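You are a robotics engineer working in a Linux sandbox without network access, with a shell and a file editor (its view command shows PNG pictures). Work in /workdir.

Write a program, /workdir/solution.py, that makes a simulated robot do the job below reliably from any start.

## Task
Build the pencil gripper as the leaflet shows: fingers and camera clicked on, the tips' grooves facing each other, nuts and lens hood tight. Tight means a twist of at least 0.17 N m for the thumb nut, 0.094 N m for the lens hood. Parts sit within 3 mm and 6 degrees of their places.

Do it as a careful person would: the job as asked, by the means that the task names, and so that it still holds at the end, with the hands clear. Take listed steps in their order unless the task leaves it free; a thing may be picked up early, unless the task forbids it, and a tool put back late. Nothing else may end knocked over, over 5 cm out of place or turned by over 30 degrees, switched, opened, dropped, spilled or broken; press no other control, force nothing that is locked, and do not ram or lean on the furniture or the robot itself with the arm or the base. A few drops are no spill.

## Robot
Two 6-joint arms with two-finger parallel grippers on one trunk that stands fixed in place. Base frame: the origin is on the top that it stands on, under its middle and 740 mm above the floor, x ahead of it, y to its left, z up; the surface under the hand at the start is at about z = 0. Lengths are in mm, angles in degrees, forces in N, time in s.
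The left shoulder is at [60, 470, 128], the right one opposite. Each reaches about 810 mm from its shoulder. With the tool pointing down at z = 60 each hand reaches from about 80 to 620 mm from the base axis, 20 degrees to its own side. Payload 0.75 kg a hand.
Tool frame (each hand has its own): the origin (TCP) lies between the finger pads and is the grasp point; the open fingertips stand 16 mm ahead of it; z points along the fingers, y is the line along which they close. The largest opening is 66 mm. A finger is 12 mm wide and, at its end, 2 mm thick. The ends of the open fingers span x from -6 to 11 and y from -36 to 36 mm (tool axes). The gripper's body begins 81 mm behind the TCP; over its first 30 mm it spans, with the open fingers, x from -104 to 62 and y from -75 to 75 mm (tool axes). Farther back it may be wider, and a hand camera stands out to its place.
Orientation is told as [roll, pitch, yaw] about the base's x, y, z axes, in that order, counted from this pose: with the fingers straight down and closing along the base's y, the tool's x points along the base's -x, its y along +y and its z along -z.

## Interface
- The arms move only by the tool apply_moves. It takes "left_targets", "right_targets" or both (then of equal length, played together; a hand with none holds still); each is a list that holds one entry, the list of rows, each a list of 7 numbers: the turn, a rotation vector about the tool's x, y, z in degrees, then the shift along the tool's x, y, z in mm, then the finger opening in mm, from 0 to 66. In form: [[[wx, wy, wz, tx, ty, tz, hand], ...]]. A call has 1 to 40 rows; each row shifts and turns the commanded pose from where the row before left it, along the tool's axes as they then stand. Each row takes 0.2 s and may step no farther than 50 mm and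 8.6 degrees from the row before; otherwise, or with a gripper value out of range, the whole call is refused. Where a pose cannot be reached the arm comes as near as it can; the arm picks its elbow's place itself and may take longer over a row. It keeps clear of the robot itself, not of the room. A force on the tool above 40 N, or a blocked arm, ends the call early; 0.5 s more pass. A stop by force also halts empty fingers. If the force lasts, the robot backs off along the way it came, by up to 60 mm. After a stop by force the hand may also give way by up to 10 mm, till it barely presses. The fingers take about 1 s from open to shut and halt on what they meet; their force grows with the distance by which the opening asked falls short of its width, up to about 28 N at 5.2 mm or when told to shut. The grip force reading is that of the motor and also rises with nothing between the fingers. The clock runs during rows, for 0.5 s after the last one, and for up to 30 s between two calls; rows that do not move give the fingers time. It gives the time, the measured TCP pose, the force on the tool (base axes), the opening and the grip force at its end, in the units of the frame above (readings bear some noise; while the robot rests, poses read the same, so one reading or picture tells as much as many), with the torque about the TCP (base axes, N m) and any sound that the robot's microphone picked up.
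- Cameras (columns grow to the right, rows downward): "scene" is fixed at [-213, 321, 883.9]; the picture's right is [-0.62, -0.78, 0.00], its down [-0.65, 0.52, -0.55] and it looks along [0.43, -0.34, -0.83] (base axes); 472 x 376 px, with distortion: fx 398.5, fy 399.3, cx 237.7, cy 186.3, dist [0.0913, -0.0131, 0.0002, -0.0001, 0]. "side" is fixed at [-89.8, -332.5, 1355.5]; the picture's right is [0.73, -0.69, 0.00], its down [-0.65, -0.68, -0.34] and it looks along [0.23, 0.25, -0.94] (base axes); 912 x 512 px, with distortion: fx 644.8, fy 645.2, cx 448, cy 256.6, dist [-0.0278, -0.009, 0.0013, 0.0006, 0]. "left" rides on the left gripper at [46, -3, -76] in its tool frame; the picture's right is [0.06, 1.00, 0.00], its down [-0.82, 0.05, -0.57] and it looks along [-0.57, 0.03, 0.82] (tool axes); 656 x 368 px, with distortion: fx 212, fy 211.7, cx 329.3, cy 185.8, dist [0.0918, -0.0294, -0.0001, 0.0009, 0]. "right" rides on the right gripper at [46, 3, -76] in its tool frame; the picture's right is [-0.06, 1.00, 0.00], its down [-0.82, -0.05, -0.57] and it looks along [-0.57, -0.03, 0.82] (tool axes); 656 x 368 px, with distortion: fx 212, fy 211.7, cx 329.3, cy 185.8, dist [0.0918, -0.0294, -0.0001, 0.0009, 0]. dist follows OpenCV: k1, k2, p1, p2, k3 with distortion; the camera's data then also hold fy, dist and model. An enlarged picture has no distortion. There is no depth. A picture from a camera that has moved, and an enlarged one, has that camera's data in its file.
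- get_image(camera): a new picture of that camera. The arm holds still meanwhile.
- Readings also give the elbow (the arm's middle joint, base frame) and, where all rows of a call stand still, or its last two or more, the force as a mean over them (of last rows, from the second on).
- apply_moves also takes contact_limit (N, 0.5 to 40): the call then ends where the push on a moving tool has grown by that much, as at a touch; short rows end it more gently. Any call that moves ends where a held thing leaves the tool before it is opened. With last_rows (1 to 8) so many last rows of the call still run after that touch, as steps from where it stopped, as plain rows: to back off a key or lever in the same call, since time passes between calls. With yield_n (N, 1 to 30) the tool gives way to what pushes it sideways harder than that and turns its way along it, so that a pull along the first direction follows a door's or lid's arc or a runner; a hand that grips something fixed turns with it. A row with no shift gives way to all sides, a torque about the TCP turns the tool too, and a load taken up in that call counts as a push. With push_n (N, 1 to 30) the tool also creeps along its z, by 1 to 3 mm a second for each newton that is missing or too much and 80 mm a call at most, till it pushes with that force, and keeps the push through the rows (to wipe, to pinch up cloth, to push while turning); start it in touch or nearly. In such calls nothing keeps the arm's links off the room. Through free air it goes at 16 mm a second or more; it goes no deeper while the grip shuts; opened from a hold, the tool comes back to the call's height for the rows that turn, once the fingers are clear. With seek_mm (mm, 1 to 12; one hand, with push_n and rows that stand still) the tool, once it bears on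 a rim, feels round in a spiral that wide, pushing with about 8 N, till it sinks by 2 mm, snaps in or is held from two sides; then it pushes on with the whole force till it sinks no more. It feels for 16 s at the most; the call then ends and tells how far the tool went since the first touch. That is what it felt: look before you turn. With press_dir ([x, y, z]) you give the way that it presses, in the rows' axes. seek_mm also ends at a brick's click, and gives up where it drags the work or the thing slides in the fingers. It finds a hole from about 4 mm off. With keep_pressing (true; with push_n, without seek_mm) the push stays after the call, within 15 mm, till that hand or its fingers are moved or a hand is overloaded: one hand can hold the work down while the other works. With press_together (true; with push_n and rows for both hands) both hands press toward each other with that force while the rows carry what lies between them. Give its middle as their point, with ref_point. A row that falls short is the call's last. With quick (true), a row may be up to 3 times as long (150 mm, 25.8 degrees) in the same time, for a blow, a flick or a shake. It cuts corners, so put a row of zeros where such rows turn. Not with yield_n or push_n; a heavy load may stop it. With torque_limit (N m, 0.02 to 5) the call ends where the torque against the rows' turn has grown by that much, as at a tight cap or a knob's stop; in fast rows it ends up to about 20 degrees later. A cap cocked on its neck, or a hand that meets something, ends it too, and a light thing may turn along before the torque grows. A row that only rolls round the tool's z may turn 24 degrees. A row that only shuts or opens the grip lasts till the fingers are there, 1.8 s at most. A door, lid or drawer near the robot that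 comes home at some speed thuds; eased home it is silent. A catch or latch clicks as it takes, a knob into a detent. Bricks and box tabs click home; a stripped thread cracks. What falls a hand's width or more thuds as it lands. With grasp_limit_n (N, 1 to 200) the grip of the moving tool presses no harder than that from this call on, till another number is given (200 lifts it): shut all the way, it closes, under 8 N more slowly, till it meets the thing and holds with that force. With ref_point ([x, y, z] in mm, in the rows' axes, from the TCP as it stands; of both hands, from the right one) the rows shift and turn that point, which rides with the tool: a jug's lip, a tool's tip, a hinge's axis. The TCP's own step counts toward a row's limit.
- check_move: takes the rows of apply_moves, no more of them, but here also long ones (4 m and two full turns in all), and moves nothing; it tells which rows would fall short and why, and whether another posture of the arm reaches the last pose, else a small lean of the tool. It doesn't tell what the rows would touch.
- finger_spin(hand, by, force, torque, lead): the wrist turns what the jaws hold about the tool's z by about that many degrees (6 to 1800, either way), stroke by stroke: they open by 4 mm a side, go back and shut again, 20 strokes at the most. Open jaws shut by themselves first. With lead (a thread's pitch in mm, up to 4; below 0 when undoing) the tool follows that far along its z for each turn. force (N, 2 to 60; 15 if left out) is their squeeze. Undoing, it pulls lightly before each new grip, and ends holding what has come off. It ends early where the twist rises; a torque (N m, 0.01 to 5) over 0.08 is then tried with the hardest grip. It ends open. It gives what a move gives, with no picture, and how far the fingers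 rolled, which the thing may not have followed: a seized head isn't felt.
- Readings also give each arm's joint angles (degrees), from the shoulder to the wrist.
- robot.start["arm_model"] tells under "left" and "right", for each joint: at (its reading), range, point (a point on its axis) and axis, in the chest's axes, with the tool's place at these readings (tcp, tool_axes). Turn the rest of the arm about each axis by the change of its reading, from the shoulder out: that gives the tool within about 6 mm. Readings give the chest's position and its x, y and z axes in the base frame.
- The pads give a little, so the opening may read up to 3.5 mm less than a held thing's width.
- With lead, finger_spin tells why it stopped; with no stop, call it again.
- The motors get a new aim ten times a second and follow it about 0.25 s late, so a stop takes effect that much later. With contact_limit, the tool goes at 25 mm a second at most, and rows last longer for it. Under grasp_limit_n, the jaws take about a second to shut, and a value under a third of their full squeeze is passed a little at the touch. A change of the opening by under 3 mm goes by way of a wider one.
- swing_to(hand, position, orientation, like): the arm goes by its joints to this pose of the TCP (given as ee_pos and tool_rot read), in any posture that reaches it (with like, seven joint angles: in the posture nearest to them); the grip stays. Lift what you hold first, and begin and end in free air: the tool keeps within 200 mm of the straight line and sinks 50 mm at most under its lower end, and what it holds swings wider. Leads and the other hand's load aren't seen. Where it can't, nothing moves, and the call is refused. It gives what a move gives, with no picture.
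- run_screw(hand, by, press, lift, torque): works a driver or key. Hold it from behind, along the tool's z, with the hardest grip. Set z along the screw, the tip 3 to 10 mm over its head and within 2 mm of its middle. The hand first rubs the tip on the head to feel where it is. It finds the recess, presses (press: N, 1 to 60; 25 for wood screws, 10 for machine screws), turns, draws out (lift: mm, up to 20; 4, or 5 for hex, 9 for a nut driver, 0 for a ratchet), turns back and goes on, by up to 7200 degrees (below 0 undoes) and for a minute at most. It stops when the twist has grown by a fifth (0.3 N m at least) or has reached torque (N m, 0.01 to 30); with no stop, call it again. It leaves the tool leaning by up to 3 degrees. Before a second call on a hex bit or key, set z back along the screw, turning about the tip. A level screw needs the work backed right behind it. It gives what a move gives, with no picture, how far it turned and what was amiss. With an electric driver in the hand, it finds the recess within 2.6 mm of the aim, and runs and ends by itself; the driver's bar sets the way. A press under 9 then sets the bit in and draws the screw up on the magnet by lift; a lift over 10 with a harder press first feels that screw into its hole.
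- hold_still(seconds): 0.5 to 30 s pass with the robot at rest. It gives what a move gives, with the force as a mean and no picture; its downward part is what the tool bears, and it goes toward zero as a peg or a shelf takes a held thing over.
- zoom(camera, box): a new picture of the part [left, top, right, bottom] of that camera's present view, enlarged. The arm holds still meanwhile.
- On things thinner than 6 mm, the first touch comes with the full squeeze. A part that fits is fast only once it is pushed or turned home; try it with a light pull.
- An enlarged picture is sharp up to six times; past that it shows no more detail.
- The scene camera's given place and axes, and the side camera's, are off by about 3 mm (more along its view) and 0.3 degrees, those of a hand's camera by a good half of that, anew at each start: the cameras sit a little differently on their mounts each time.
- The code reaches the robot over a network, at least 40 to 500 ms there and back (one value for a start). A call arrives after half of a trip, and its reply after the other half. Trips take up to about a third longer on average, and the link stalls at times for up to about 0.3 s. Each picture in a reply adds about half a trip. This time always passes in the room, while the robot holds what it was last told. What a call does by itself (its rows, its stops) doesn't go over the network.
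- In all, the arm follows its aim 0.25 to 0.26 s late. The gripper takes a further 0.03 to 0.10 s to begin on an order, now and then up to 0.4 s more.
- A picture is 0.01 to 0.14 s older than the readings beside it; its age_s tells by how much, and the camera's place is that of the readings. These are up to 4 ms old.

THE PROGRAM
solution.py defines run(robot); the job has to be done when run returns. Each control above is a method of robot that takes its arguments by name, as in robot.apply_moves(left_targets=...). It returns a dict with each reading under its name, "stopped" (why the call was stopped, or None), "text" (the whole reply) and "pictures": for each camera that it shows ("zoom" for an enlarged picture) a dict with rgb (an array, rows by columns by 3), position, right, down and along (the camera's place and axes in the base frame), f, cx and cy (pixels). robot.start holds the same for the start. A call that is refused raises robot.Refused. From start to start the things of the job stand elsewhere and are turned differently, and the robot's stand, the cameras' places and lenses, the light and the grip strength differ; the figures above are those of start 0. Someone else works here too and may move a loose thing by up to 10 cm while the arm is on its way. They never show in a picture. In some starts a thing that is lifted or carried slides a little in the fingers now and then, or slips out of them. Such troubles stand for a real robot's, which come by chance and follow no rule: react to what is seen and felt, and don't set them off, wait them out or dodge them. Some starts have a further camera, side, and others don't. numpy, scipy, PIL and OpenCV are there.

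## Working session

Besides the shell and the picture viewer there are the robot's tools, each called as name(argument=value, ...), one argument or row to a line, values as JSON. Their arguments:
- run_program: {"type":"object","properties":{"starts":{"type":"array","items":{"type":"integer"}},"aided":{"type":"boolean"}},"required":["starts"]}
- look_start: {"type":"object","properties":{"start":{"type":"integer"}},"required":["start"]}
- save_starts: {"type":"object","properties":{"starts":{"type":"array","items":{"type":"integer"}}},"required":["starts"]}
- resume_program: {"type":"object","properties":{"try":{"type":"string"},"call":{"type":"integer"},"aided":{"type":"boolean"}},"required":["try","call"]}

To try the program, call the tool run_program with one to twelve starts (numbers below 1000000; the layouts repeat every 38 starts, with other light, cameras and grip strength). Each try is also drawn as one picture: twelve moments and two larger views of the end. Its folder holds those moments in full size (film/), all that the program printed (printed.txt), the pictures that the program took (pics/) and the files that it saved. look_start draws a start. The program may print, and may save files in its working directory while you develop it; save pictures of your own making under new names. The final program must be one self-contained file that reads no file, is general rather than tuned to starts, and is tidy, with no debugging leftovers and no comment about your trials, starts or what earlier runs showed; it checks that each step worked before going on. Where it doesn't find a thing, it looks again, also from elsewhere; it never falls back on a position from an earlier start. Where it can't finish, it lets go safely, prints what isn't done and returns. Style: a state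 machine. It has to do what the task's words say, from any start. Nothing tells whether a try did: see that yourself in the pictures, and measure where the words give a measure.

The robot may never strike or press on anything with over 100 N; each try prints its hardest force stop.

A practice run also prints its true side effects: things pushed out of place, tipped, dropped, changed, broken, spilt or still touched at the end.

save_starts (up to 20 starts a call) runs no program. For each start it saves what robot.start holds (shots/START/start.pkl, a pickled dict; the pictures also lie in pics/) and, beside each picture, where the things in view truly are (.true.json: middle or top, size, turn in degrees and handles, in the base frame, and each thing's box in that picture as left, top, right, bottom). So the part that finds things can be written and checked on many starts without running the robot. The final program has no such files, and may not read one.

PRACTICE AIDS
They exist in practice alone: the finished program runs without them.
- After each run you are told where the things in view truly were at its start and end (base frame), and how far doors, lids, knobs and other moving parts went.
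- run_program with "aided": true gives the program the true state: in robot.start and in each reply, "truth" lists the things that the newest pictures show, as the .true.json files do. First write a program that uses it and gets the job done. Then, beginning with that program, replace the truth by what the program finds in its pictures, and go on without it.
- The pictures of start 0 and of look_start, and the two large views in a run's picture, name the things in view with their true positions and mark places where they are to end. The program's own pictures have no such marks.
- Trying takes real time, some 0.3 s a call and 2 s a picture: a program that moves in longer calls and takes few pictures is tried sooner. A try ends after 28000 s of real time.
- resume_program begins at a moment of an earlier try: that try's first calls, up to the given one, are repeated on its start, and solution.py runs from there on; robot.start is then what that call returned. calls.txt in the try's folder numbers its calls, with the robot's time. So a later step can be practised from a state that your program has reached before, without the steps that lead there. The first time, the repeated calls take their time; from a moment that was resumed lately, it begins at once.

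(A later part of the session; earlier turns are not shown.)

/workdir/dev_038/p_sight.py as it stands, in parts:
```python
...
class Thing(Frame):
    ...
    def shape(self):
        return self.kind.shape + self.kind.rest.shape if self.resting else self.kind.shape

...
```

```bash
cd /workdir/dev; ls ../runs/040_start308201 | grep -E '_0(55|56|57|58)' | tr '\n' ' '; echo; cat ld.py; sed -n 1,330p p_job.py
```

```text
ground_0576.png ground_0587.png ov_0296_055_pinion.jpg ov_0300_056_jaw.jpg ov_0308_057_jaw.jpg ov_0312_058_jaw.jpg ov_0563_110_nut.jpg ov_0568_111_gonenut.jpg ov_0576_112_pan.jpg ov_0579_113_gonenut.jpg ov_0587_114_pan.jpg 
# exec(open('ld.py').read()) with a dev build; j=state(run,call); j,eye,p=shot(run,call)
import os,sys,glob
os.environ['OMP_NUM_THREADS']=os.environ['OPENBLAS_NUM_THREADS']='1'
os.makedirs('/tmp/ld',exist_ok=True);os.chdir('/tmp/ld')
exec(compile(open('/workdir/solution.py').read(),'/workdir/solution.py','exec'))
def rundir(run): return glob.glob(f'/workdir/runs/{run}')[0]
def state(run,n):
    j=_J[0]=load(f'{rundir(run)}/state_{n}.gz',None);_C[0]=j.cell;return j
def shot(run,n):
    j,eye,q,jpg,st=load(f'{rundir(run)}/pic_{n}.gz',None);_C[0]=j.cell;_J[0]=j;R=q.read
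    p=Picture(dict(rgb=cv2.imdecode(jpg,1),f=q.f,cx=q.centre[0]+.5,cy=q.centre[1]+.5,position=R[:3,3],right=R[:3,0],down=R[:3,1],along=R[:3,2]));p.turn=q.turn
    return j,eye,p
def show(*ims,cols=2):
    h=max(i.shape[0] for i in ims);w=max(i.shape[1] for i in ims);ims=[np.pad(i,((0,h-i.shape[0]),(0,w-i.shape[1]),(0,0))) for i in ims];cols=min(cols,len(ims))
    while len(ims)%cols: ims.append(ims[0]*0)
    cv2.imwrite('/tmp/v.png',np.vstack([np.hstack(ims[i:i+cols]) for i in range(0,len(ims),cols)])[...,::-1])
from p_plan import *

# ---------------------------------------------------------------- the job

PATIENCE, DOUBTS = 12, 3
ROWS, COLUMNS = (300, 420, 180, 540, 60), (-400, -230, -60, 60, 230, 400)
PITCH_RADIUS, PRESSES, TRUE_ENOUGH = 12.0, (5, 8, 11, 14, 17), 1.4
SEATED = spread([0.7, 0.7, 1.5], [1.0, 1.0, 1.5])
ASTRAY = [(SAME, spread([3, 3, 6], [5, 5, 10])), (SAME, spread([5, 5, 15], [12, 12, 10]))]


class Job:
    """The state machine. Each state is a method that returns the next one."""

    def __init__(self, robot):
        self.cell = Cell(robot)
        self.base, self.mounted, self.errand = None, {}, None
        self.begin_step()

    def run(self):
        state = self.survey
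        while state is not None:
            try:
                state = state()
            except self.mishaps() as trouble:
                state = self.recover(trouble)

    def mishaps(self):
        """What may break off a state: a failed check, a refused call, or a fit that doesn't work out."""
        return Trouble, self.cell.link.robot.Refused, ValueError, cv2.error

    # ---- what is known

    def begin_step(self):
        self.troubles, self.failures, self.shunned, self.refuted = 0, 0, [], []
        self.lost, self.last_seen, self.clicks = None, np.array([ROWS[0], 0.0]), self.cell.link.clicks
        self.fastened = self.on_thread = self.suspect = False

    def remaining(self):
        return [step for step in STEPS if step not in self.mounted]

    @property
    def step(self):
        return self.remaining()[0]

    def needed(self, kind):
        return 1 if kind is BASE else sum(step.kind is kind for step in self.remaining())

    def loose(self, kind):
        return [thing for thing in self.cell.lying() if thing.kind is kind]

    def lacking(self, kind):
        return len(self.loose(kind)) < self.needed(kind)

    def wanted(self):
        """The kind that has to be found before the job goes on, if any."""
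        return next((kind for kind in (BASE, self.lost, self.step.kind) if kind and self.lacking(kind)), None)

    def unsure(self):
        return [kind for kind in KINDS if sum(thing.score > SURE for thing in self.loose(kind)) < self.needed(kind)]

    def forget(self, part):
        self.lost, self.last_seen = part.kind, part.middle()[:2]
        self.refuted.append((part.kind, self.last_seen))
        self.cell.things.remove(part)
        part.held = False

    def was_refuted(self, kind, place):
        return sum(other is kind and norm(old - place[:2]) < 15 for other, old in self.refuted) >= DOUBTS

    def prune(self):
        """Keeps the best sightings of each kind, but no poor one that was refuted or lies on the leaflet.
        What lies far from the base is likely to belong to other work."""
        def credit(thing):
            distance = min((norm(thing.middle() - base.middle()) for base in self.loose(BASE)), default=0)
            return thing.score - max(0, distance - 460) / 300

        for kind in KINDS:
            things = sorted(self.loose(kind), key=credit, reverse=True)
            kept = [thing for thing in things if credit(thing) > SURE or credit(thing) > FOUND and (thing.propped or not (
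                self.cell.ground.walled(thing.middle()) or self.was_refuted(kind, thing.middle())))]
            self.cell.things = [thing for thing in self.cell.things if thing not in things or thing in kept[:self.needed(kind)]]

    def seat(self):
        """Where the part of this step belongs, going by how the parts that take it have come to sit."""
        step = self.step
        seat = step.seat
        if step.on is not None:
            mouth = at(*step.lead[:2], step.entry)
            found = self.mounted[STEPS[step.on]].local @ inv(STEPS[step.on].seat) @ seat @ mouth
            seat = at(*found[:2, 3], seat[2, 3] + step.entry, yaw_of(seat if step.kind is PINION else found)) @ inv(mouth)
        if step.kind is JAW:
            pinion = next(part for part in self.mounted.values() if part.kind is PINION).local
            seat = seat @ at(x=(inv(seat) @ pinion)[0, 3] - PITCH_RADIUS * wrap(yaw_of(pinion), 30) * DEG)
        return self.base.pose() @ seat

    def place(self):
        """Where the errand's part is to end."""
        return (self.seat() if self.errand.spot is None else self.errand.spot) @ self.errand.put.turn

    def target(self, height):
        """The tool's pose that has the held part this high over its place."""
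        return raised(self.place(), height) @ inv(self.errand.part.local)

    def height(self):
        lead = self.step.lead
        return carry(self.errand.part.pose(), lead)[2] - carry(self.place(), lead)[2]

    def plan(self, parts, hold=None):
        """Makes the best errand for one of the parts the present one: to its seat if it is its turn, else out of the way."""
        options = []
        for risk, unknown in enumerate(UNKNOWN_HEIGHTS):
            for part in parts:
                planner = Planner(self.cell, self.shunned, unknown, part, hold)
                due = part.kind is self.step.kind
                errand = planner.to_seat(self.step, self.seat(), 10 * self.suspect) if due else planner.out_of_the_way()
                options += [(errand.cost - 20 * part.propped + 5 * risk, errand)] if errand else []
            if any(errand.cost < DEAR for _, errand in options):
                break
        if options:
            self.errand = min(options, key=lambda option: option[0])[1]
        return bool(options)

    def neighbours(self, parts):
        """The loose parts that may be in the fingers' way to these, the nearest first."""
        points = np.concatenate([carry(part.pose(), lattice(part.kind.low, part.kind.high, 8)) for part in parts])
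        gaps = {thing: cdist(thing.corners()[:, :2], points[:, :2]).min()
                for thing in self.cell.lying() if thing not in parts and thing is not self.base and not thing.resting}
        return sorted((thing for thing in gaps if gaps[thing] < 45), key=gaps.get)

    # ---- getting about

    def loads(self, arm):
        return [thing for thing in self.cell.things if thing.held and thing.parent is arm.tool]

    def travel(self, arm, T, opening=None, room=0.0):
        """Takes the hand through free air to the pose, or as near as the arm's length allows. What it holds is carried low."""
        goal = joints_near(arm, T)
        if goal is None:
            raise Trouble('a pose is out of reach')
        points, gap, slope = [hand_points(arm.width), hand_points(arm.width if opening is None else opening)], 18, 0.2
        for load in self.loads(arm):
            points.append(carry(load.local, lattice(load.kind.low, load.kind.high, 8)))
            gap, slope = 14 + 0.12 * load.kind.radius, 0.8
        legs = route(arm, goal, terrain_of(self.cell), np.concatenate(points), gap + room, slope)
        if not (arm.glide(legs, 28, opening=opening, rest=2) if legs else arm.play([], opening, rest=3)):
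            raise Trouble('a move was stopped')
        arm.resync()

    def rise(self, arm, height):
        if not arm.glide([[arm.joints] + upright_leg(arm, arm.pose(), height)], 8):
            raise Trouble('the way up was stopped')

    def park(self, *arms):
        for arm in arms:
            home = at(380, -440 * arm.sign, 285) @ DOWN
            if norm(arm.pose()[:3, 3] - home[:3, 3]) > 30:
                self.travel(arm, home)

    def clear_for(self, arm):
        self.park(*(other for other in self.cell.arms if other is not arm))

    def watch(self, arm, spot, distance, **how):
        """Brings the arm's camera over the spot, if it can."""
        T = viewpoint(arm, np.array(spot), distance, terrain_of(self.cell), **how)
        if T is not None:
            self.clear_for(arm)
            self.travel(arm, T, None if self.loads(arm) else WIDEST)
        return T is not None

    def nearest_arm(self, spot):
        return self.cell.arms[int(spot[1] < 0)]

    # ---- finding the parts

    def survey(self):
        """Both hands pass over their sides of the table."""
        cell, views = self.cell, []
        for arm in cell.arms:
            arm.eye.see_fingers()
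            self.travel(arm, raised(arm.pose(), max(0, 285 - arm.pose()[2, 3])))
        for arm in cell.arms:
            for x in ROWS:
                if self.watch(arm, (x, -230 * arm.sign, 0), 380, lowest=275):
                    views.append((arm, arm.joints, arm.eye.panorama()))
                    see_again(arm.eye, views[-1][2])
                    scan(arm.eye, views[-1][2], self.unsure())
        self.prune()
        for arm, joints, picture in views:
            cell.ground.mark(arm.eye, picture, arm.pose_at(joints) @ arm.camera.local @ picture.turn)
        self.prune()
        return self.choose

    def search(self):
        """Looks for what is needed next, however it lies: where it was last seen, on the base, and then all over the table."""
        kind, (x, y) = self.wanted(), self.last_seen
        spots = [(x, y), *(base.middle()[:2] for base in self.loose(BASE)), (x - 110, y), (x + 110, y)]
        spots += sorted(itertools.product((0, *ROWS, 620), COLUMNS), key=lambda spot: norm((spot - self.last_seen) * (1, 0.4)))
        for x, y in spots:
            arm = self.nearest_arm((x, y))
            if self.watch(arm, (x, -arm.sign * np.clip(abs(y), 60, 400), 0), 380, lowest=275):
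                picture = arm.eye.panorama()
                moved = [thing for thing in see_again(arm.eye, picture) if thing is not self.base]
                for thing in moved:
                    thing.score = min(thing.score, CLEAR)
                tipped = [kind, *(thing.kind for thing in moved)]
                scan(arm.eye, picture, [each for each in KINDS if each in tipped or self.lacking(each)], tipped)
                self.prune()
                camera = arm.eye.place(picture)
                self.cell.ground.mark(arm.eye, picture, camera)
                if self.base and kind in self.unsure():
                    self.look_closer(arm, picture, kind)
                    self.cell.ground.mark(arm.eye, picture, camera)
                if not self.lacking(kind):
                    return self.choose
        self.troubles, self.refuted, self.lost = self.troubles + PATIENCE // 2, [], None
        raise Trouble(f'the {kind.name} was not found')

    def look_closer(self, arm, picture, kind):
        """Studies the doubtful sightings of the part, and the places where it may be lying on other things."""
        doubtful = [thing for thing in self.loose(kind) if thing.score <= SURE and arm.eye.in_view(picture, thing) > 0]
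        self.cell.things = [thing for thing in self.cell.things if thing not in doubtful]
        terrain = terrain_of(self.cell, unknown=0)
        guesses = [(thing.score, thing.pose()) for thing in doubtful]
        guesses += [(each.score, each.T) for each in propped_guesses(arm.eye, picture, kind, terrain)]
        for _, T in sorted(guesses, key=lambda guess: -guess[0]):
            middle = carry(T, kind.centre)
            if (kind in self.unsure() and norm(middle - self.base.middle()) < 520 and not self.was_refuted(kind, middle)
                    and self.watch(arm, middle, 210) and not study(arm.eye, kind, T, terrain)):
                self.refuted += [(kind, middle[:2])] * DOUBTS
        self.prune()

    def calibrate(self):
        """Each hand looks at the base from two sides, which shows how its arm's readings err."""
        base = self.loose(BASE)[0]
        guesses = [(at(yaw=180), on_table(base.pose(), 5, 3))]
        for arm in self.cell.arms[::-1]:
            for yaw, distance in ((0, 240), (90 * arm.sign, 200)):
                if self.watch(arm, carry(base.pose(), (0, 0, 40)), distance, yaw=yaw):
                    picture = arm.eye.aim(base.corners(), 20)
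                    if not arm.eye.see(picture, base, fit=arm.eye.refit(picture, base, guesses)):
                        self.forget(base)
                        raise Trouble('the base is not where it seemed to be')
        self.base = base
        return self.choose

    # ---- taking a part

    def choose(self):
        self.errand = None
        if self.troubles > PATIENCE:
            return self.finish
        if not self.remaining():
            return self.true_up
        if self.base is None and not self.lacking(BASE):
            return self.calibrate
        if self.wanted():
            return self.search
        if self.suspect:
            return self.inspect
        parts = self.loose(self.step.kind)
        if self.plan(parts) and self.errand.cost < 1.5 * DEAR:
            return self.approach
        if any(self.plan([thing]) for thing in self.neighbours(parts)) or self.errand:
            return self.approach
        for part in parts:
            self.forget(part)
        self.troubles += 2
        raise Trouble(f'no way was found to take the {self.step.kind.name} to its seat')

    def approach(self):
        """Looks at the part from close by, till the hand is over the place where it is best taken."""
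        for _ in range(6):
            arm, part, aim = self.errand.arm, self.errand.part, self.errand.grasp_pose()
            self.clear_for(arm)
            self.shunned.append((arm, aim))
            self.travel(arm, raised(aim, 45), WIDEST)
            self.shunned.pop()
            if not confirm(arm.eye, part):
                self.forget(part)
                raise Trouble(f'the {part.kind.name} is not where it was')
            if not self.plan([part]):
                break
            if self.errand.arm is arm and nearness(aim, self.errand.grasp_pose()) > 0.4:
                if arm.reaches(self.errand.grasp_pose(), self.errand.take.opening):
                    return self.grasp
                self.shunned += [(arm, self.errand.grasp_pose())] * 2
                self.plan([part])
        self.shunned.append((arm, aim))
        raise Trouble(f'the hand does not get to the {part.kind.name}')

    def grasp(self):
        errand = self.errand
        arm, part, tool = errand.arm, errand.part, errand.grasp_pose()
        along_pads = unit(np.cross(tool[:3, 1], np.cross((0, 0, 1), tool[:3, 1])))
        down = upright_leg(arm, pose(-5 * along_pads) @ tool, 45, along_pads)[::-1]
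        if not (arm.glide([[arm.joints, down[0]]], 8, opening=errand.take.opening, rest=3) and arm.glide([down], 8)):
            raise Trouble(f'the way down to the {part.kind.name} was stopped')
        arm.settle(tool, carry(tool, (0, 0, 16)), (1.0, 1.0, 1.2, 2, 2, 2), tries=6)
        arm.grip(0)
        if not self.grip_fits():
            self.shunned.append((arm, tool))
            raise Trouble(f'the grip on the {part.kind.name} is not as wide as it should be')
        self.cell.take_up(part, arm, errand.take.turn, errand.hold.tool)
        if part.propped and part.kind is self.step.kind and self.has_entered():
            return self.insert
        self.rise(arm, 22)
        return self.review

    def has_entered(self):
        """Whether the held part is already on its way into its seat, and at the first try; if so the errand ends there."""
        step, errand = self.step, self.errand
        turn = min(step.kind.turns, key=lambda turn: norm(twist_between(self.seat() @ turn, errand.part.pose())[3:]))
        off = twist_between(self.seat() @ turn, errand.part.pose())
        if step.kind.threaded or self.failures or norm(off[:2]) > 4 or off[2] > step.entry - 3 or norm(off[3:]) > 15 * DEG:
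            return False
        errand.spot, errand.put = None, Stance(0, turn, errand.take.opening)
        return True

    def holding(self):
        self.errand.arm.grip(0)
        return self.errand.arm.width > 1.5

    def grip_fits(self):
        """Whether the fingers are as far apart as the hold asks; the pads give a little."""
        return -4.5 < self.errand.arm.width - self.errand.hold.width < 1.5

    def sight(self, margin, swings=()):
        """Looks at the held part, which may have slid down between the pads, or swung by one of these angles."""
        eye, part = self.errand.arm.eye, self.errand.part
```

```bash
cd /workdir/dev; sed -n 330,760p p_job.py
```

```text
        eye, part = self.errand.arm.eye, self.errand.part
        picture, loose = eye.aim(part.corners(), margin), in_hand(part, 4, 10)
        part.loosen(in_hand(part, 0.15, 0.4) + loose * eye.has_sunk(picture, part))
        wild = [(pose(-10 * part.pose()[2, :3]), loose)]
        wild += [(about(inv(part.local) @ PADS, pitched(angle)), in_hand(part, 8, 25)) for angle in swings]
        if not eye.see(picture, part, fit=eye.refit(picture, part, [(SAME, loose)], wild, 1.3)):
            raise Trouble(f'the {part.kind.name} is not seen in the hand')
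        return picture

    def sight_seat(self, margin):
        """Looks at the held part and at what takes it."""
        eye, picture = self.errand.arm.eye, self.sight(margin)
        steps = [step for step in STEPS if step in self.mounted and step.kind in PLATES][-1:]
        steps += [step for index, step in enumerate(STEPS)
                  if index == self.step.on or self.step.kind is JAW and step.kind is PINION]
        for thing in (self.base, *(self.mounted[step] for step in dict.fromkeys(steps))):
            eye.see(picture, thing, 0.5)

    def has_slid(self):
        slid = twist_between(self.errand.hold.tool, inv(self.errand.part.local))
        return norm(slid[:3]) > 3 or norm(slid[3:]) > 4 * DEG

    def review(self):
        self.sight(15, (0, 60, -60, 120, -120, 180))
        return self.rethink if self.has_slid() else self.carry

    def rethink(self):
        """Plans anew with the part as it now sits in the hand."""
        part = self.errand.part
        return self.carry if self.plan([part], Hold(inv(part.local), self.errand.hold.width, 0)) else self.lay_aside

    def carry(self):
        """Brings the part over its place. It hides a tenon under it, so one that can slide is looked at from afar first."""
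        errand, step = self.errand, self.step
        if errand.put is None:
            return self.lay_aside
        if errand.spot is not None:
            self.travel(errand.arm, self.target(20))
            self.sight(15)
            return self.rethink if self.has_slid() else self.set_down
        for other, part in self.mounted.items():
            part.loosen(other.free)
        if step.kind in SLIDING and STEPS[step.on].kind in SLIDING:
            yaw = yaw_of(self.target(0) @ DOWN)
            self.examine(errand.arm, STEPS[step.on], self.mounted[STEPS[step.on]], (yaw, 0, 70 * errand.arm.sign))
        self.travel(errand.arm, self.target(step.hover))
        self.sight_seat(45)
        return self.rethink if self.has_slid() else self.align

    def set_down(self):
        errand = self.errand
        arm, part = errand.arm, errand.part
        if not (arm.move(self.target(3), 6) and arm.move(self.target(-2), 3, rest=3, free=False)):
            raise Trouble('the way down to the table was stopped')
        shift = part.middle() - carry(self.place(), part.kind.centre)
        arm.grip(errand.put.opening)
        part.put_down(None, at(*shift[:2]) @ self.place(), on_table(self.place(), 1.5, 3))
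        self.rise(arm, 45)
        return self.choose

    def lay_aside(self):
        """Lowers a part whose pose in the hand is unknown or of no use onto a free place, leaning so that it
        rather comes to lie upright, and lets it lie as it will."""
        arm, part, terrain = self.errand.arm, self.errand.part, terrain_of(self.cell)
        roll = max((0, 35, -35), key=lambda roll: (DOWN[:3, :3] @ rot((roll * DEG, 0, 0)) @ part.local[:3, 2])[2] - abs(roll) / 90)
        tool = DOWN @ pose(turn=rot((roll * DEG, 0, 0)))
        depth = -min(carry(tool @ part.local, part.kind.shape.corners())[:, 2].min() + 2,
                     carry(tool, hand_points(WIDEST))[:, 2].min() - 3)
        for place in free_places(terrain, part.kind.radius + 25):
            low = at(*place, depth) @ tool
            if strain(arm, low) < 1 and terrain.clearance(carry(low, hand_points(WIDEST)), 12) > 0:
                self.travel(arm, raised(low, part.kind.radius + 15), room=part.kind.radius)
                arm.move(low, 4, free=False, contact_limit=9)
                break
        arm.grip(arm.width + 16)
        self.forget(part)
        self.refuted = []
        self.rise(arm, 45)
        return self.choose

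    # ---- mounting it

    def align(self):
        arm, step = self.errand.arm, self.step
        tolerance = (step.play, step.play, 2.5, 1.0, 1.0, 0.45 if step.kind.radius > 30 else 1.0)
        if not arm.move(self.target(step.entry + 6), 5):
            raise Trouble('a move was stopped')
        for attempt in range(4):
            goal = self.target(step.entry - 0.5)
            nudges = arm.settle(goal, carry(goal @ self.errand.part.local, step.lead), tolerance, 5.5)
            if self.height() < step.entry - 1.9:
                return self.insert
            if attempt and not nudges:
                break
            self.sight_seat(12)
            if self.has_slid():
                return self.rethink
        arm.dip(self.height() - step.entry + 3)
        if self.height() > step.entry - 1:
            arm.dip(3)
        return self.insert

    def lower(self, height):
        self.errand.arm.move(self.target(height), 4, rest=3, free=False)

    def insert(self):
        """Lowers the part till it bears; where it catches on the way, it is wiggled."""
        step, stalls = self.step, 0
        while self.height() > step.bears + (2.5 if stalls else 1.2):
            before = self.height()
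            self.lower(max(before - 8, step.bears - 4 - 2 * stalls))
            if before - self.height() < 0.4:
                stalls += 1
                if stalls > 3:
                    raise Trouble(f'the {step.kind.name} does not go in')
                self.wiggle(1.0 + stalls)
        return self.press

    def wiggle(self, radius):
        """Circles the command while the part bears lightly on what stops it."""
        arm, centre = self.errand.arm, self.target(self.height() - 3)
        angles = np.linspace(0, 4 * np.pi, 17)
        path = [arm.joints_for(pose(radius * np.sin(t / 4) * np.array([np.cos(t), np.sin(t), 0])) @ centre) for t in angles]
        arm.follow([q for q in path if q is not None] or [arm.joints], rest=3, free=False)

    def caught(self):
        """Whether the part's catch, or that of the part under it, has been heard to take, and not to let go since."""
        step = self.step
        return self.cell.link.clicks >= self.clicks + step.clicks or not (step.clicks or step.on and STEPS[step.on].clicks)

    def press(self):
        """Presses the part home, and one that clicks harder and harder till it does."""
        step = self.step
        for depth in PRESSES:
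            self.lower(self.height() - depth)
            self.fastened = step.clicks and self.caught()
            if self.height() < -3.2 and not self.fastened:
                raise Trouble(f'the {step.kind.name} has gone down beside its seat')
            if self.caught():
                return self.start_thread if step.kind.threaded else self.centre if step.kind in SLIDING else self.release
        raise Trouble(f'the {step.kind.name} does not click')

    def centre(self):
        """Pressing may have moved the jaws along their guide; the held part leads them back to the middle."""
        arm, part = self.errand.arm, self.errand.part
        start = (inv(self.base.pose()) @ part.pose())[0, 3]
        goal = about(self.base.pose(), at(x=self.step.seat[0, 3] - start, z=-1.5)) @ arm.pose()
        arm.settle(goal, part.middle(), (0.9, 0.9, 2.5, 2, 2, 2), tries=5, free=False)
        for step, other in self.mounted.items():
            if step.free.any():
                other.put(self.base, step.seat, SEATED + step.free)
        return self.release if self.caught() else self.secure

    def secure(self):
        """Presses the held part till a catch that was heard to let go has taken again."""
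        arm = self.errand.arm
        for depth in PRESSES:
            if not self.caught():
                arm.move(raised(arm.pose(), -depth), 4, rest=3, free=False)
        return self.release

    def screwing_pose(self):
        return upright_round(self.step.kind, self.seat(), yaw_of(self.errand.arm.pose() @ DOWN))

    def roll_range(self):
        """From where to where the last joint may turn with the open fingers clear, in the sense that tightens."""
        arm, terrain, tool = self.errand.arm, terrain_of(self.cell), self.screwing_pose()
        here, points = arm.joints[5], hand_points(self.errand.hold.width + 8)
        for margin in (4, 1):
            ends = []
            for way in (-arm.sign, arm.sign):
                angle = here
                while abs(angle + 5 * way) < 160:
                    if terrain.clearance(carry(tool @ at(yaw=arm.sign * (angle + 5 * way - here)), points), margin) <= -1:
                        break
                    angle += 5 * way
                ends.append(angle)
            if abs(ends[1] - ends[0]) >= 45:
                break
        return ends

    def regrip(self, angle):
        """Opens, turns back to this angle, makes up for any drift of the hand, and shuts again."""
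        arm, width = self.errand.arm, self.errand.hold.width
        arm.bear(False)
        arm.play([], width + 8, rest=3)
        arm.roll(angle, 22)
        goal = self.screwing_pose()
        if arm.settle(goal, carry(goal, (0, 0, 12)), (1.1, 1.1, 2.0, 2, 2, 10), tries=5):
            arm.grip(width + 8)
        if (abs(arm.miss(goal, carry(goal, (0, 0, 12)))[:3]) > (3, 3, 6)).any():
            raise Trouble(f'the hand does not come to rest round the {self.step.kind.name}')
        arm.play([], 0, rest=3)
        if arm.width < width - 4.5:
            raise Trouble(f'the fingers missed the {self.step.kind.name}')
        arm.bear(True)

    def start_thread(self):
        """Leaves the part on the start of its thread and sets the open hand upright round it."""
        arm = self.errand.arm
        self.leave_in_seat(self.errand.hold.width + 8)
        self.strokes, self.idle_twists, self.turned, self.on_thread = self.roll_range(), [], 0.0, True
        arm.move(self.screwing_pose(), 4)
        return self.run_down

    def run_down(self):
        """Turns the part stroke by stroke till the twist rises."""
        arm, (first, last) = self.errand.arm, self.strokes
        while self.turned < 12 * 360:
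            self.regrip(first)
            self.turned += max(abs(last - first), 20)
            if not arm.roll(last, 10, torque_limit=0.08):
                return self.tighten
            self.idle_twists.append(arm.twist)
        self.on_thread = False
        raise Trouble(f'the {self.step.kind.name} does not come tight')

    def tighten(self):
        """Turns on in small steps till the twist is well over what is asked, or as high as the fingers can give."""
        arm, (first, last), tight = self.errand.arm, self.strokes, self.step.kind.tight
        friction, stroke = np.clip(np.median(self.idle_twists or [0.05]), 0, 0.15), min(75, abs(last - first))
        for _ in range(4):
            self.regrip(first)
            twists = [0.0, 0.0]
            for angle in np.linspace(first, first + arm.sign * stroke, int(stroke / 3) + 2)[1:]:
                arm.roll(angle, 4)
                twists.append(arm.twist - friction)
                self.fastened = np.mean(twists[-3:]) > 1.2 * tight + 0.035
                if self.fastened:
                    return self.secure
            if np.mean(twists[-5:]) < 0.4 * tight:
                return self.run_down
        self.fastened = np.mean(twists[-5:]) > tight
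        if not self.fastened:
            raise Trouble(f'the fingers slip on the {self.step.kind.name}')
        return self.secure

    def leave_in_seat(self, opening):
        """Eases the push and lets go without a pull."""
        self.errand.arm.dip(0)
        self.errand.arm.play([], opening, rest=3)
        self.errand.part.put_down(self.base, inv(self.base.pose()) @ self.seat(), SEATED + self.step.free)

    def release(self):
        self.leave_in_seat(self.errand.put.opening)
        self.rise(self.errand.arm, 45)
        return self.verify

    # ---- checking it

    def examine(self, arm, step, part, yaws):
        """Looks at a part on the base, from here (None) or with the hand turned so, till it shows in its seat.
        Tells whether it does; None if it doesn't show at all."""
        expected, astray = part.local if self.sits(step, part) else step.seat, None
        for yaw in yaws:
            part.put(self.base, expected, SEATED + step.free)
            if yaw is None or self.watch(arm, part.middle(), 190, yaw=yaw, oblique=20):
                picture = arm.eye.aim(part.corners(), 20)
                arm.eye.see(picture, self.base, 0.5)
                fit = arm.eye.refit(picture, part, [], ASTRAY)
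                proved = proof(picture, part.shape().placed(fit.T), arm.eye.screen(picture, [part])) > PROVED
                if proved and arm.eye.see(picture, part, 0.5, fit) and part.local[2, 3] > step.seat[2, 3] - 4:
                    if self.sits(step, part):
                        self.bed_down(step, part)
                        return True
                    astray = part.local
        part.put(self.base, *((expected, SEATED + step.free) if astray is None else (astray, spread(2, 3))))
        return None if astray is None else False

    def sits(self, step, part):
        return (abs(twist_between(step.seat, part.local)) < step.slack * (1 + 0.05 * self.troubles)).all()

    def unseat(self, part, shown):
        """Makes a loose part of one that is not fast in its seat."""
        if shown is None:
            self.forget(part)
        else:
            part.put_down(None, part.pose(), spread(2, 3), propped=True)
            part.score = SURE

    def verify(self):
        arm, part, step = self.errand.arm, self.errand.part, self.step
        self.travel(arm, arm.pose(), WIDEST)
        seated = self.examine(arm, step, part, (None, 0, 70 * arm.sign))
        self.fastened = self.fastened and self.caught()
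        if self.fastened or seated and not step.fastens and self.caught():
            self.mounted[step] = part
            self.begin_step()
            return self.choose
        if self.on_thread and seated is not None and self.troubles <= PATIENCE:
            self.troubles += 1
            return self.return_to_thread
        self.on_thread = False
        self.unseat(part, seated)
        self.errand = None
        raise Trouble(f'the {step.kind.name} is not fast in its seat')

    def bed_down(self, step, part):
        """A part in its seat lies at the seat's height, and a plate lies level."""
        level = at(*part.local[:2, 3], step.seat[2, 3], yaw_of(part.local))
        sureness = np.diag(np.r_[0, 0, 1 / 0.25, np.ones(2) * (step.kind in PLATES) / (0.2 * DEG), 0] ** 2)
        self.cell.estimate.learn(self.base, part, level, sureness, np.zeros(6), 0)

    def inspect(self):
        """After a part would not go in, looks whether what lies open to view of the loosely mounted parts still sits right."""
        self.suspect, terrain = False, terrain_of(self.cell)
        for step, part in list(self.mounted.items())[::-1]:
            if not step.fastens and (terrain.gaps(part.corners(), 1) > -1.5).mean() > 0.25:
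                arm = self.nearest_arm(part.middle())
                if self.examine(arm, step, part, (0, 70 * arm.sign)) is False:
                    del self.mounted[step]
                    self.unseat(part, False)
                    break
        return self.choose

    def true_up(self):
        """Looks at the tips last of all, since mounting them may have left the jaws off their places along the guide."""
        for step in (step for step in STEPS if step.kind is TIP):
            part, arm = self.mounted[step], self.nearest_arm(self.mounted[step].middle())
            seated = self.examine(arm, step, part, (0, 70 * arm.sign, -40 * arm.sign))
            if not seated:
                del self.mounted[step]
                self.unseat(part, seated)
                raise Trouble('a tip has left its seat')
            off = part.local[0, 3] - step.seat[0, 3]
            if abs(off) > TRUE_ENOUGH + 0.1 * self.troubles:
                self.troubles += 3
                self.pinch(arm, at(part.local[0, 3] - np.clip(off, -2.5, 2.5), 0, step.seat[2, 3]))
                return self.choose
        return self.finish

    def pinch(self, arm, seat):
        """Closes the fingers almost to a tip's width round this place on the base, which leads the tip there."""
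        tool = self.base.pose() @ seat @ at(z=35, yaw=90) @ DOWN @ at(x=-3)
        self.travel(arm, raised(tool, 25), 25)
        for goal in (raised(tool, 14), tool):
            arm.move(goal, 4)
            arm.settle(goal, carry(goal, (0, 0, 16)), (0.6, 0.6, 1.5, 2, 2, 2), tries=6)
        for opening in (15.5, 25):
            arm.play([], opening, rest=3)
        self.rise(arm, 45)

    # ---- trouble and the end

    def recover(self, trouble):
        print(trouble)
        self.troubles += 1
        if self.troubles > PATIENCE + 4:
            return self.let_go
        return self.choose if self.errand is None else self.back_off

    def back_off(self):
        """Lifts the hand clear. With the part still in it, it tries again, or by way of the table; else the part is looked for."""
        errand = self.errand
        arm, part = errand.arm, errand.part
        at_seat = errand.spot is None and errand.put is not None and self.near_base(part)
        if part.held and not self.fastened and self.holding():
            self.failures += 1
            self.rise(arm, np.clip(self.step.hover - self.height(), 10, 90) if at_seat else 15)
            if self.troubles > PATIENCE or self.failures % 4 == 0 or not self.grip_fits():
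                return self.lay_aside
            if self.failures % 4 == 3 and at_seat:
                self.suspect = True
                self.shunned.append((arm, self.target(0)))
                return self.rethink
            return self.review
        opening = max(arm.opening or arm.width + 6, errand.hold.width + 5)
        if part.held and at_seat:
            self.suspect = not self.fastened
            self.leave_in_seat(opening)
        elif part.parent is not self.base and part in self.cell.things:
            self.forget(part)
        arm.grip(opening)
        self.rise(arm, 45)
        return self.verify if part.parent is self.base and part in self.cell.things and self.troubles <= PATIENCE else self.choose

    def near_base(self, part):
        return norm((part.middle() - self.base.middle())[:2]) < 100

    def return_to_thread(self):
        """Brings the open hand down round the part on its thread again."""
        arm = self.errand.arm
        tool = self.seat() @ self.errand.put.turn @ self.errand.hold.tool
        self.travel(arm, raised(tool, 45), self.errand.hold.width + 8)
        arm.move(self.screwing_pose(), 5)
        return self.run_down

    def finish(self):
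        self.park(*self.cell.arms)
        return self.report

    def let_go(self):
        """The last resort: opens the hands and draws them up, as far as the robot will."""
        for arm in self.cell.arms:
            with contextlib.suppress(*self.mishaps()):
                arm.grip(arm.width + 12)
                self.rise(arm, 60)
        return self.report

    def report(self):
        left = [step.kind.name for step in self.remaining()]
        if self.cell.link.clicks < sum(step.clicks for step in self.mounted):
            left.append('a part that was heard to come out of its catch')
        print('not mounted: ' + ', '.join(left) if left else 'the gripper is built')


def run(robot):
    Job(robot).run()
```

```bash
cd /workdir/runs/040_start308201; python - <<'E'
import cv2,numpy as np,glob
fs=['ov_0568_111_gonenut.jpg','ov_0576_112_pan.jpg','ov_0579_113_gonenut.jpg']
ims=[cv2.imread(f) for f in fs]
print([i.shape for i in ims])
h=400
cv2.imwrite('/tmp/v.png',np.hstack([cv2.resize(i,(int(i.shape[1]*h/i.shape[0]),h)) for i in (ims[0],ims[2])]))
E
ls | grep -E 'pic_05|state_05|pic_5|state_5'; cat /workdir/dev/p_sight.py | sed -n '/^class Eye/,$p'
```

```text
[(373, 656, 3), (351, 1320, 3), (373, 656, 3)]
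pic_50.gz
pic_55.gz
pic_563.gz
pic_568.gz
pic_576.gz
pic_579.gz
pic_587.gz
pic_590.gz
pic_598.gz
state_563.gz
state_571.gz
state_576.gz
state_582.gz
state_587.gz
state_593.gz
state_598.gz
class Eye:
    """A hand's camera: takes enlarged pictures of things and lets the estimate learn from them."""

    def __init__(self, cell, arm):
        self.cell, self.name, self.arm, self.frame = cell, arm.side, arm, arm.camera
        self.data = cell.link.robot.start['pictures'][arm.side]
        self.plain, self.table = Picture(self.data), None

    def place(self, picture):
        """The pose of the camera of a picture that was just taken."""
        return self.frame.pose() @ picture.turn

    def pixels(self, points):
        """Where points of the base frame lie in the plain picture, lens and all."""
        seen = carry(inv(self.frame.pose()), points)
        rays = np.clip(seen[:, :2] / np.maximum(seen[:, 2:], 5), -1.6, 1.6)
        k, r2 = self.data['dist'], (rays ** 2).sum(1, keepdims=True)
        return rays * (1 + k[0] * r2 + k[1] * r2 ** 2) * self.plain.f + self.plain.centre

    def take(self, box=None):
        """A picture of the box, or the plain one."""
        if box is None:
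            data = self.cell.link.call('get_image', camera=self.name)['pictures'][self.name]
        else:
            data = self.cell.link.call('zoom', camera=self.name, box=[float(side) for side in box])['pictures']['zoom']
        picture = Picture(data)
        read = self.arm.read_pose(self.arm.joints) @ self.arm.mount
        picture.turn = pose(turn=read[:3, :3].T @ picture.read[:3, :3])
        self.arm.age()
        return picture

    def aim(self, points, margin):
        """An enlarged picture that holds the points with a margin in mm."""
        pixels, size = self.pixels(points), self.plain.size
        pad = margin * self.plain.f / norm(points - self.frame.pose()[:3, 3]).min() + 3
        low, high = np.clip(pixels.min(0) - pad, 0, size), np.clip(pixels.max(0) + pad, 0, size)
        half = size / 2 * np.clip(((high - low) / size).max(), 1 / MOST_ZOOM, 1)
        if half[0] > 0.36 * size[0]:
            return self.take()
        middle = np.clip((low + high) / 2, half, size - half)
        return self.take([*(middle - half), *(middle + half)])

    def panorama(self):
        """One sharp picture of the whole strip that the hand's camera sees clear of the fingers."""
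        (width, height), f = STRIP, 760.0
        along = SIGHT @ self.arm.mount[:3, :3]
        turn = rot(unit(np.cross((0, 0, 1), along)) * np.arccos(along[2]))
        rays = np.dstack([*np.meshgrid(np.arange(width) - width / 2 + 0.5, np.arange(height) - height / 2 + 0.5),
                          np.full((height, width), f)]) @ turn.T
        total, weights = 0, 0
        for left in (20, 206, 392):
            tile = self.take([left, 0, left + 244, 137])
            pixels = tile.project(rays @ tile.turn[:3, :3])
            weight = np.exp(np.minimum(pixels, tile.size - pixels).min(-1, keepdims=True).clip(-300, 60) / 8)
            total, weights = total + weight * tile.sample(pixels, tile.rgb), weights + weight
        picture = Picture(dict(rgb=(total / weights).astype(np.uint8), f=f, cx=width / 2, cy=height / 2, position=np.zeros(3),
                               right=turn[:, 0], down=turn[:, 1], along=turn[:, 2]))
        picture.turn = pose(turn=turn)
        return picture

    def screen(self, picture, but=()):
        """All that may hide a thing in the picture, in the camera's axes."""
        seen_from = inv(self.place(picture))
        shapes = [both_fingers(FINGER_END + FINGER_ROOT, self.arm.width).placed(seen_from @ self.arm.pose())]
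        for thing in self.cell.things:
            centre = carry(seen_from @ thing.pose(), thing.kind.centre)
            if thing not in but and centre[2] > 10:
                if picture.inside(picture.project(centre), -1.5 * thing.kind.radius * picture.f / centre[2]):
                    shapes.append(thing.shape().placed(seen_from @ thing.pose()))
        return sum(shapes)

    def floor(self, picture, frame, centre, radius):
        """The least doubt of one sight, as the shapes are only known so well; most of it lies along the view."""
        ray = (inv(frame.pose()) @ self.frame.pose())[:3, 3] - centre
        doubt = spread(0.06 + 0.3 * norm(ray) / picture.f, 15 / radius)
        doubt[:3, :3] += np.outer(ray, ray) * (0.3 / radius) ** 2
        return adjoint(pose(centre)) @ doubt @ adjoint(pose(centre)).T

    def fit(self, picture, thing, turn=SAME, looser=0.0):
        T = inv(self.place(picture)) @ thing.pose() @ turn
        doubt = self.cell.estimate.doubt(self.frame, thing) + self.floor(picture, thing, thing.kind.centre, thing.kind.radius)
        A = adjoint(inv(turn))
        return locate(picture, thing.shape(), T, A @ (doubt + looser) @ A.T, self.screen(picture, [thing]), thing.kind.period)

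    def refit(self, picture, thing, guesses, wild_guesses=(), better=1.15):
        """The fit where the thing is expected, unless a guess (turn, doubt) fits clearly better; then the thing is
        turned and loosened to that. The wild guesses are tried only while no fit is clear."""
        best, choice = self.fit(picture, thing), None
        for rank, guess in enumerate([*guesses, *wild_guesses]):
            if rank < len(guesses) or best.quality < CLEAR:
                fit = self.fit(picture, thing, *guess)
                if fit.quality > max(best.quality + 0.03, FOUND) and fit.length >= LEAST_EDGE and fit.worth > better * best.worth:
                    best, choice = fit, guess
        if choice:
            A = adjoint(inv(choice[0]))
            thing.local = thing.local @ choice[0]
            thing.loosen(A @ choice[1] @ A.T)
        return best

    def has_sunk(self, picture, thing):
        """Whether the thing shows clearly away from where it is expected, and not higher."""
        shift = carry(self.place(picture) @ self.fit(picture, thing).T, thing.kind.centre) - thing.middle()
        return norm(shift) > 2 and shift[2] < 0.5

    def accept(self, picture, frame, fit, centre, radius):
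        floor = self.floor(picture, frame, centre, radius)
        self.cell.estimate.learn(self.frame, frame, picture.turn @ fit.T, fit.info, fit.pull, floor)

    def see(self, picture, thing, least=FOUND, fit=None):
        """Fits the thing to the picture and, if it shows there, learns from that."""
        fit = fit or self.fit(picture, thing)
        shown = fit.quality >= least and fit.length >= LEAST_EDGE
        if shown:
            self.accept(picture, thing, fit, thing.kind.centre, thing.kind.radius)
        return shown

    def colours(self, picture, rgb):
        """Brightness, redness and blueness of colours of the picture, against the table in it."""
        def against(values, table):
            shares = (values + 4.0) / (table + 4.0)
            (r, g, b), mean = np.moveaxis(shares, -1, 0), shares.mean(-1)
            return np.stack([np.log(mean), (r - g) / mean, (b - (r + g) / 2) / mean], -1)

        if picture.table is None:
            some = picture.rgb[::8, ::8].reshape(-1, 3)
            self.table = np.median(some, 0) if self.table is None else self.table
            bare = some[likeness(against(some, self.table), 'table') > 0.3]
            picture.table = np.median(bare, 0) if len(bare) > 0.1 * len(some) else self.table
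        return against(rgb, picture.table)

    def rate(self, picture, shape, fit, screen, on_bare=True):
        """How well a fit bears out a thing: by its edges, by its tints, and by bare table round it."""
        seen = shape.placed(fit.T)
        corners = picture.project(seen.corners())
        step = max(2.0, np.ptp(corners, axis=0).max() / 30)
        low, high = corners.min(0) - 3 * step, corners.max(0) + 3 * step
        grid = np.dstack(np.meshgrid(*(np.arange(a, b, step) for a, b in zip(low, high))))
        pixels = grid.reshape(-1, 2)
        depth, face = seen.cast(picture.rays(pixels))
        shown = picture.inside(pixels) & (screen.cast(picture.rays(pixels))[0] >= depth)
        body = (face >= 0).reshape(grid.shape[:2]).astype(np.uint8)
        around = (cv2.dilate(body, np.ones((7, 7))) > cv2.dilate(body, np.ones((3, 3)))).ravel() & shown
        colours = self.colours(picture, picture.sample(grid, picture.rgb).reshape(-1, 3))
        tints = sum(likeness(colours[shown & (face >= 0) & (seen.tints[face] == tint)], tint).sum() for tint in set(seen.tints))
        bare = likeness(colours[around], 'table').sum() / (around.sum() + 1) if on_bare else 1
        visible, needed = body.ravel()[shown].sum(), np.clip(50 / np.ptp(shape.corners(), axis=0).max(), 0.5, 0.9)
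        return (proof(picture, seen, screen) * min(1, 1.3 * tints / (visible + 1)) * min(1, 0.3 + bare)
                * min(1, visible / (body.sum() + 1) / needed) ** 2)

    def in_view(self, picture, thing):
        """The share of the thing that lies within the picture and before all else."""
        points = carry(inv(self.place(picture)) @ thing.pose(), thing.kind.shape.corners())
        pixels = picture.project(points)
        shown = picture.inside(pixels)
        return (shown & (self.screen(picture, [thing]).cast(picture.rays(pixels))[0] > points[:, 2])).mean() if shown.any() else 0.0

    def recognise(self, picture, thing):
        """Like see, for a loose thing, with its tints taken into account. Tells its score."""
        fit = self.fit(picture, thing)
        score = self.rate(picture, thing.shape(), fit, self.screen(picture, [thing]), not thing.propped)
        if score > FOUND:
            thing.score = max(thing.score, score)
            self.accept(picture, thing, fit, thing.kind.centre, thing.kind.radius)
        return score

    def see_fingers(self):
        """The fingers' outline tells how the camera sits on the hand."""
        arm, picture = self.arm, self.take([200, 95, 456, 239])
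        T = inv(self.place(picture)) @ arm.pose()
        doubt = self.cell.estimate.doubt(self.frame, arm.tool) + spread(0.1, 0.05)
        fit = locate(picture, both_fingers(FINGER_END, arm.width), T, doubt, both_fingers(FINGER_ROOT, arm.width).placed(T))
        if fit.quality > 0.4:
            self.accept(picture, arm.tool, fit, np.zeros(3), 100)


def on_table(T, shift, turn):
    """The doubt of a thing on the table; how one that has tipped over rests is less sure."""
    tipped = lean_of(T) > 1
    return spread([shift, shift, 0.05 + tipped], [0.05 + 3 * tipped, 0.05 + 3 * tipped, turn], pose(turn=T[:3, :3].T))


def in_hand(part, shift, turn):
    """The doubt of a part that may have slid and turned between the finger pads."""
    return spread(np.array([1, 0.2, 1]) * shift, np.array([0.25, 1, 0.25]) * turn, inv(part.local) @ PADS)


def about(axes, turn):
    """The same turn, made about these axes."""
    return axes @ turn @ inv(axes)
```

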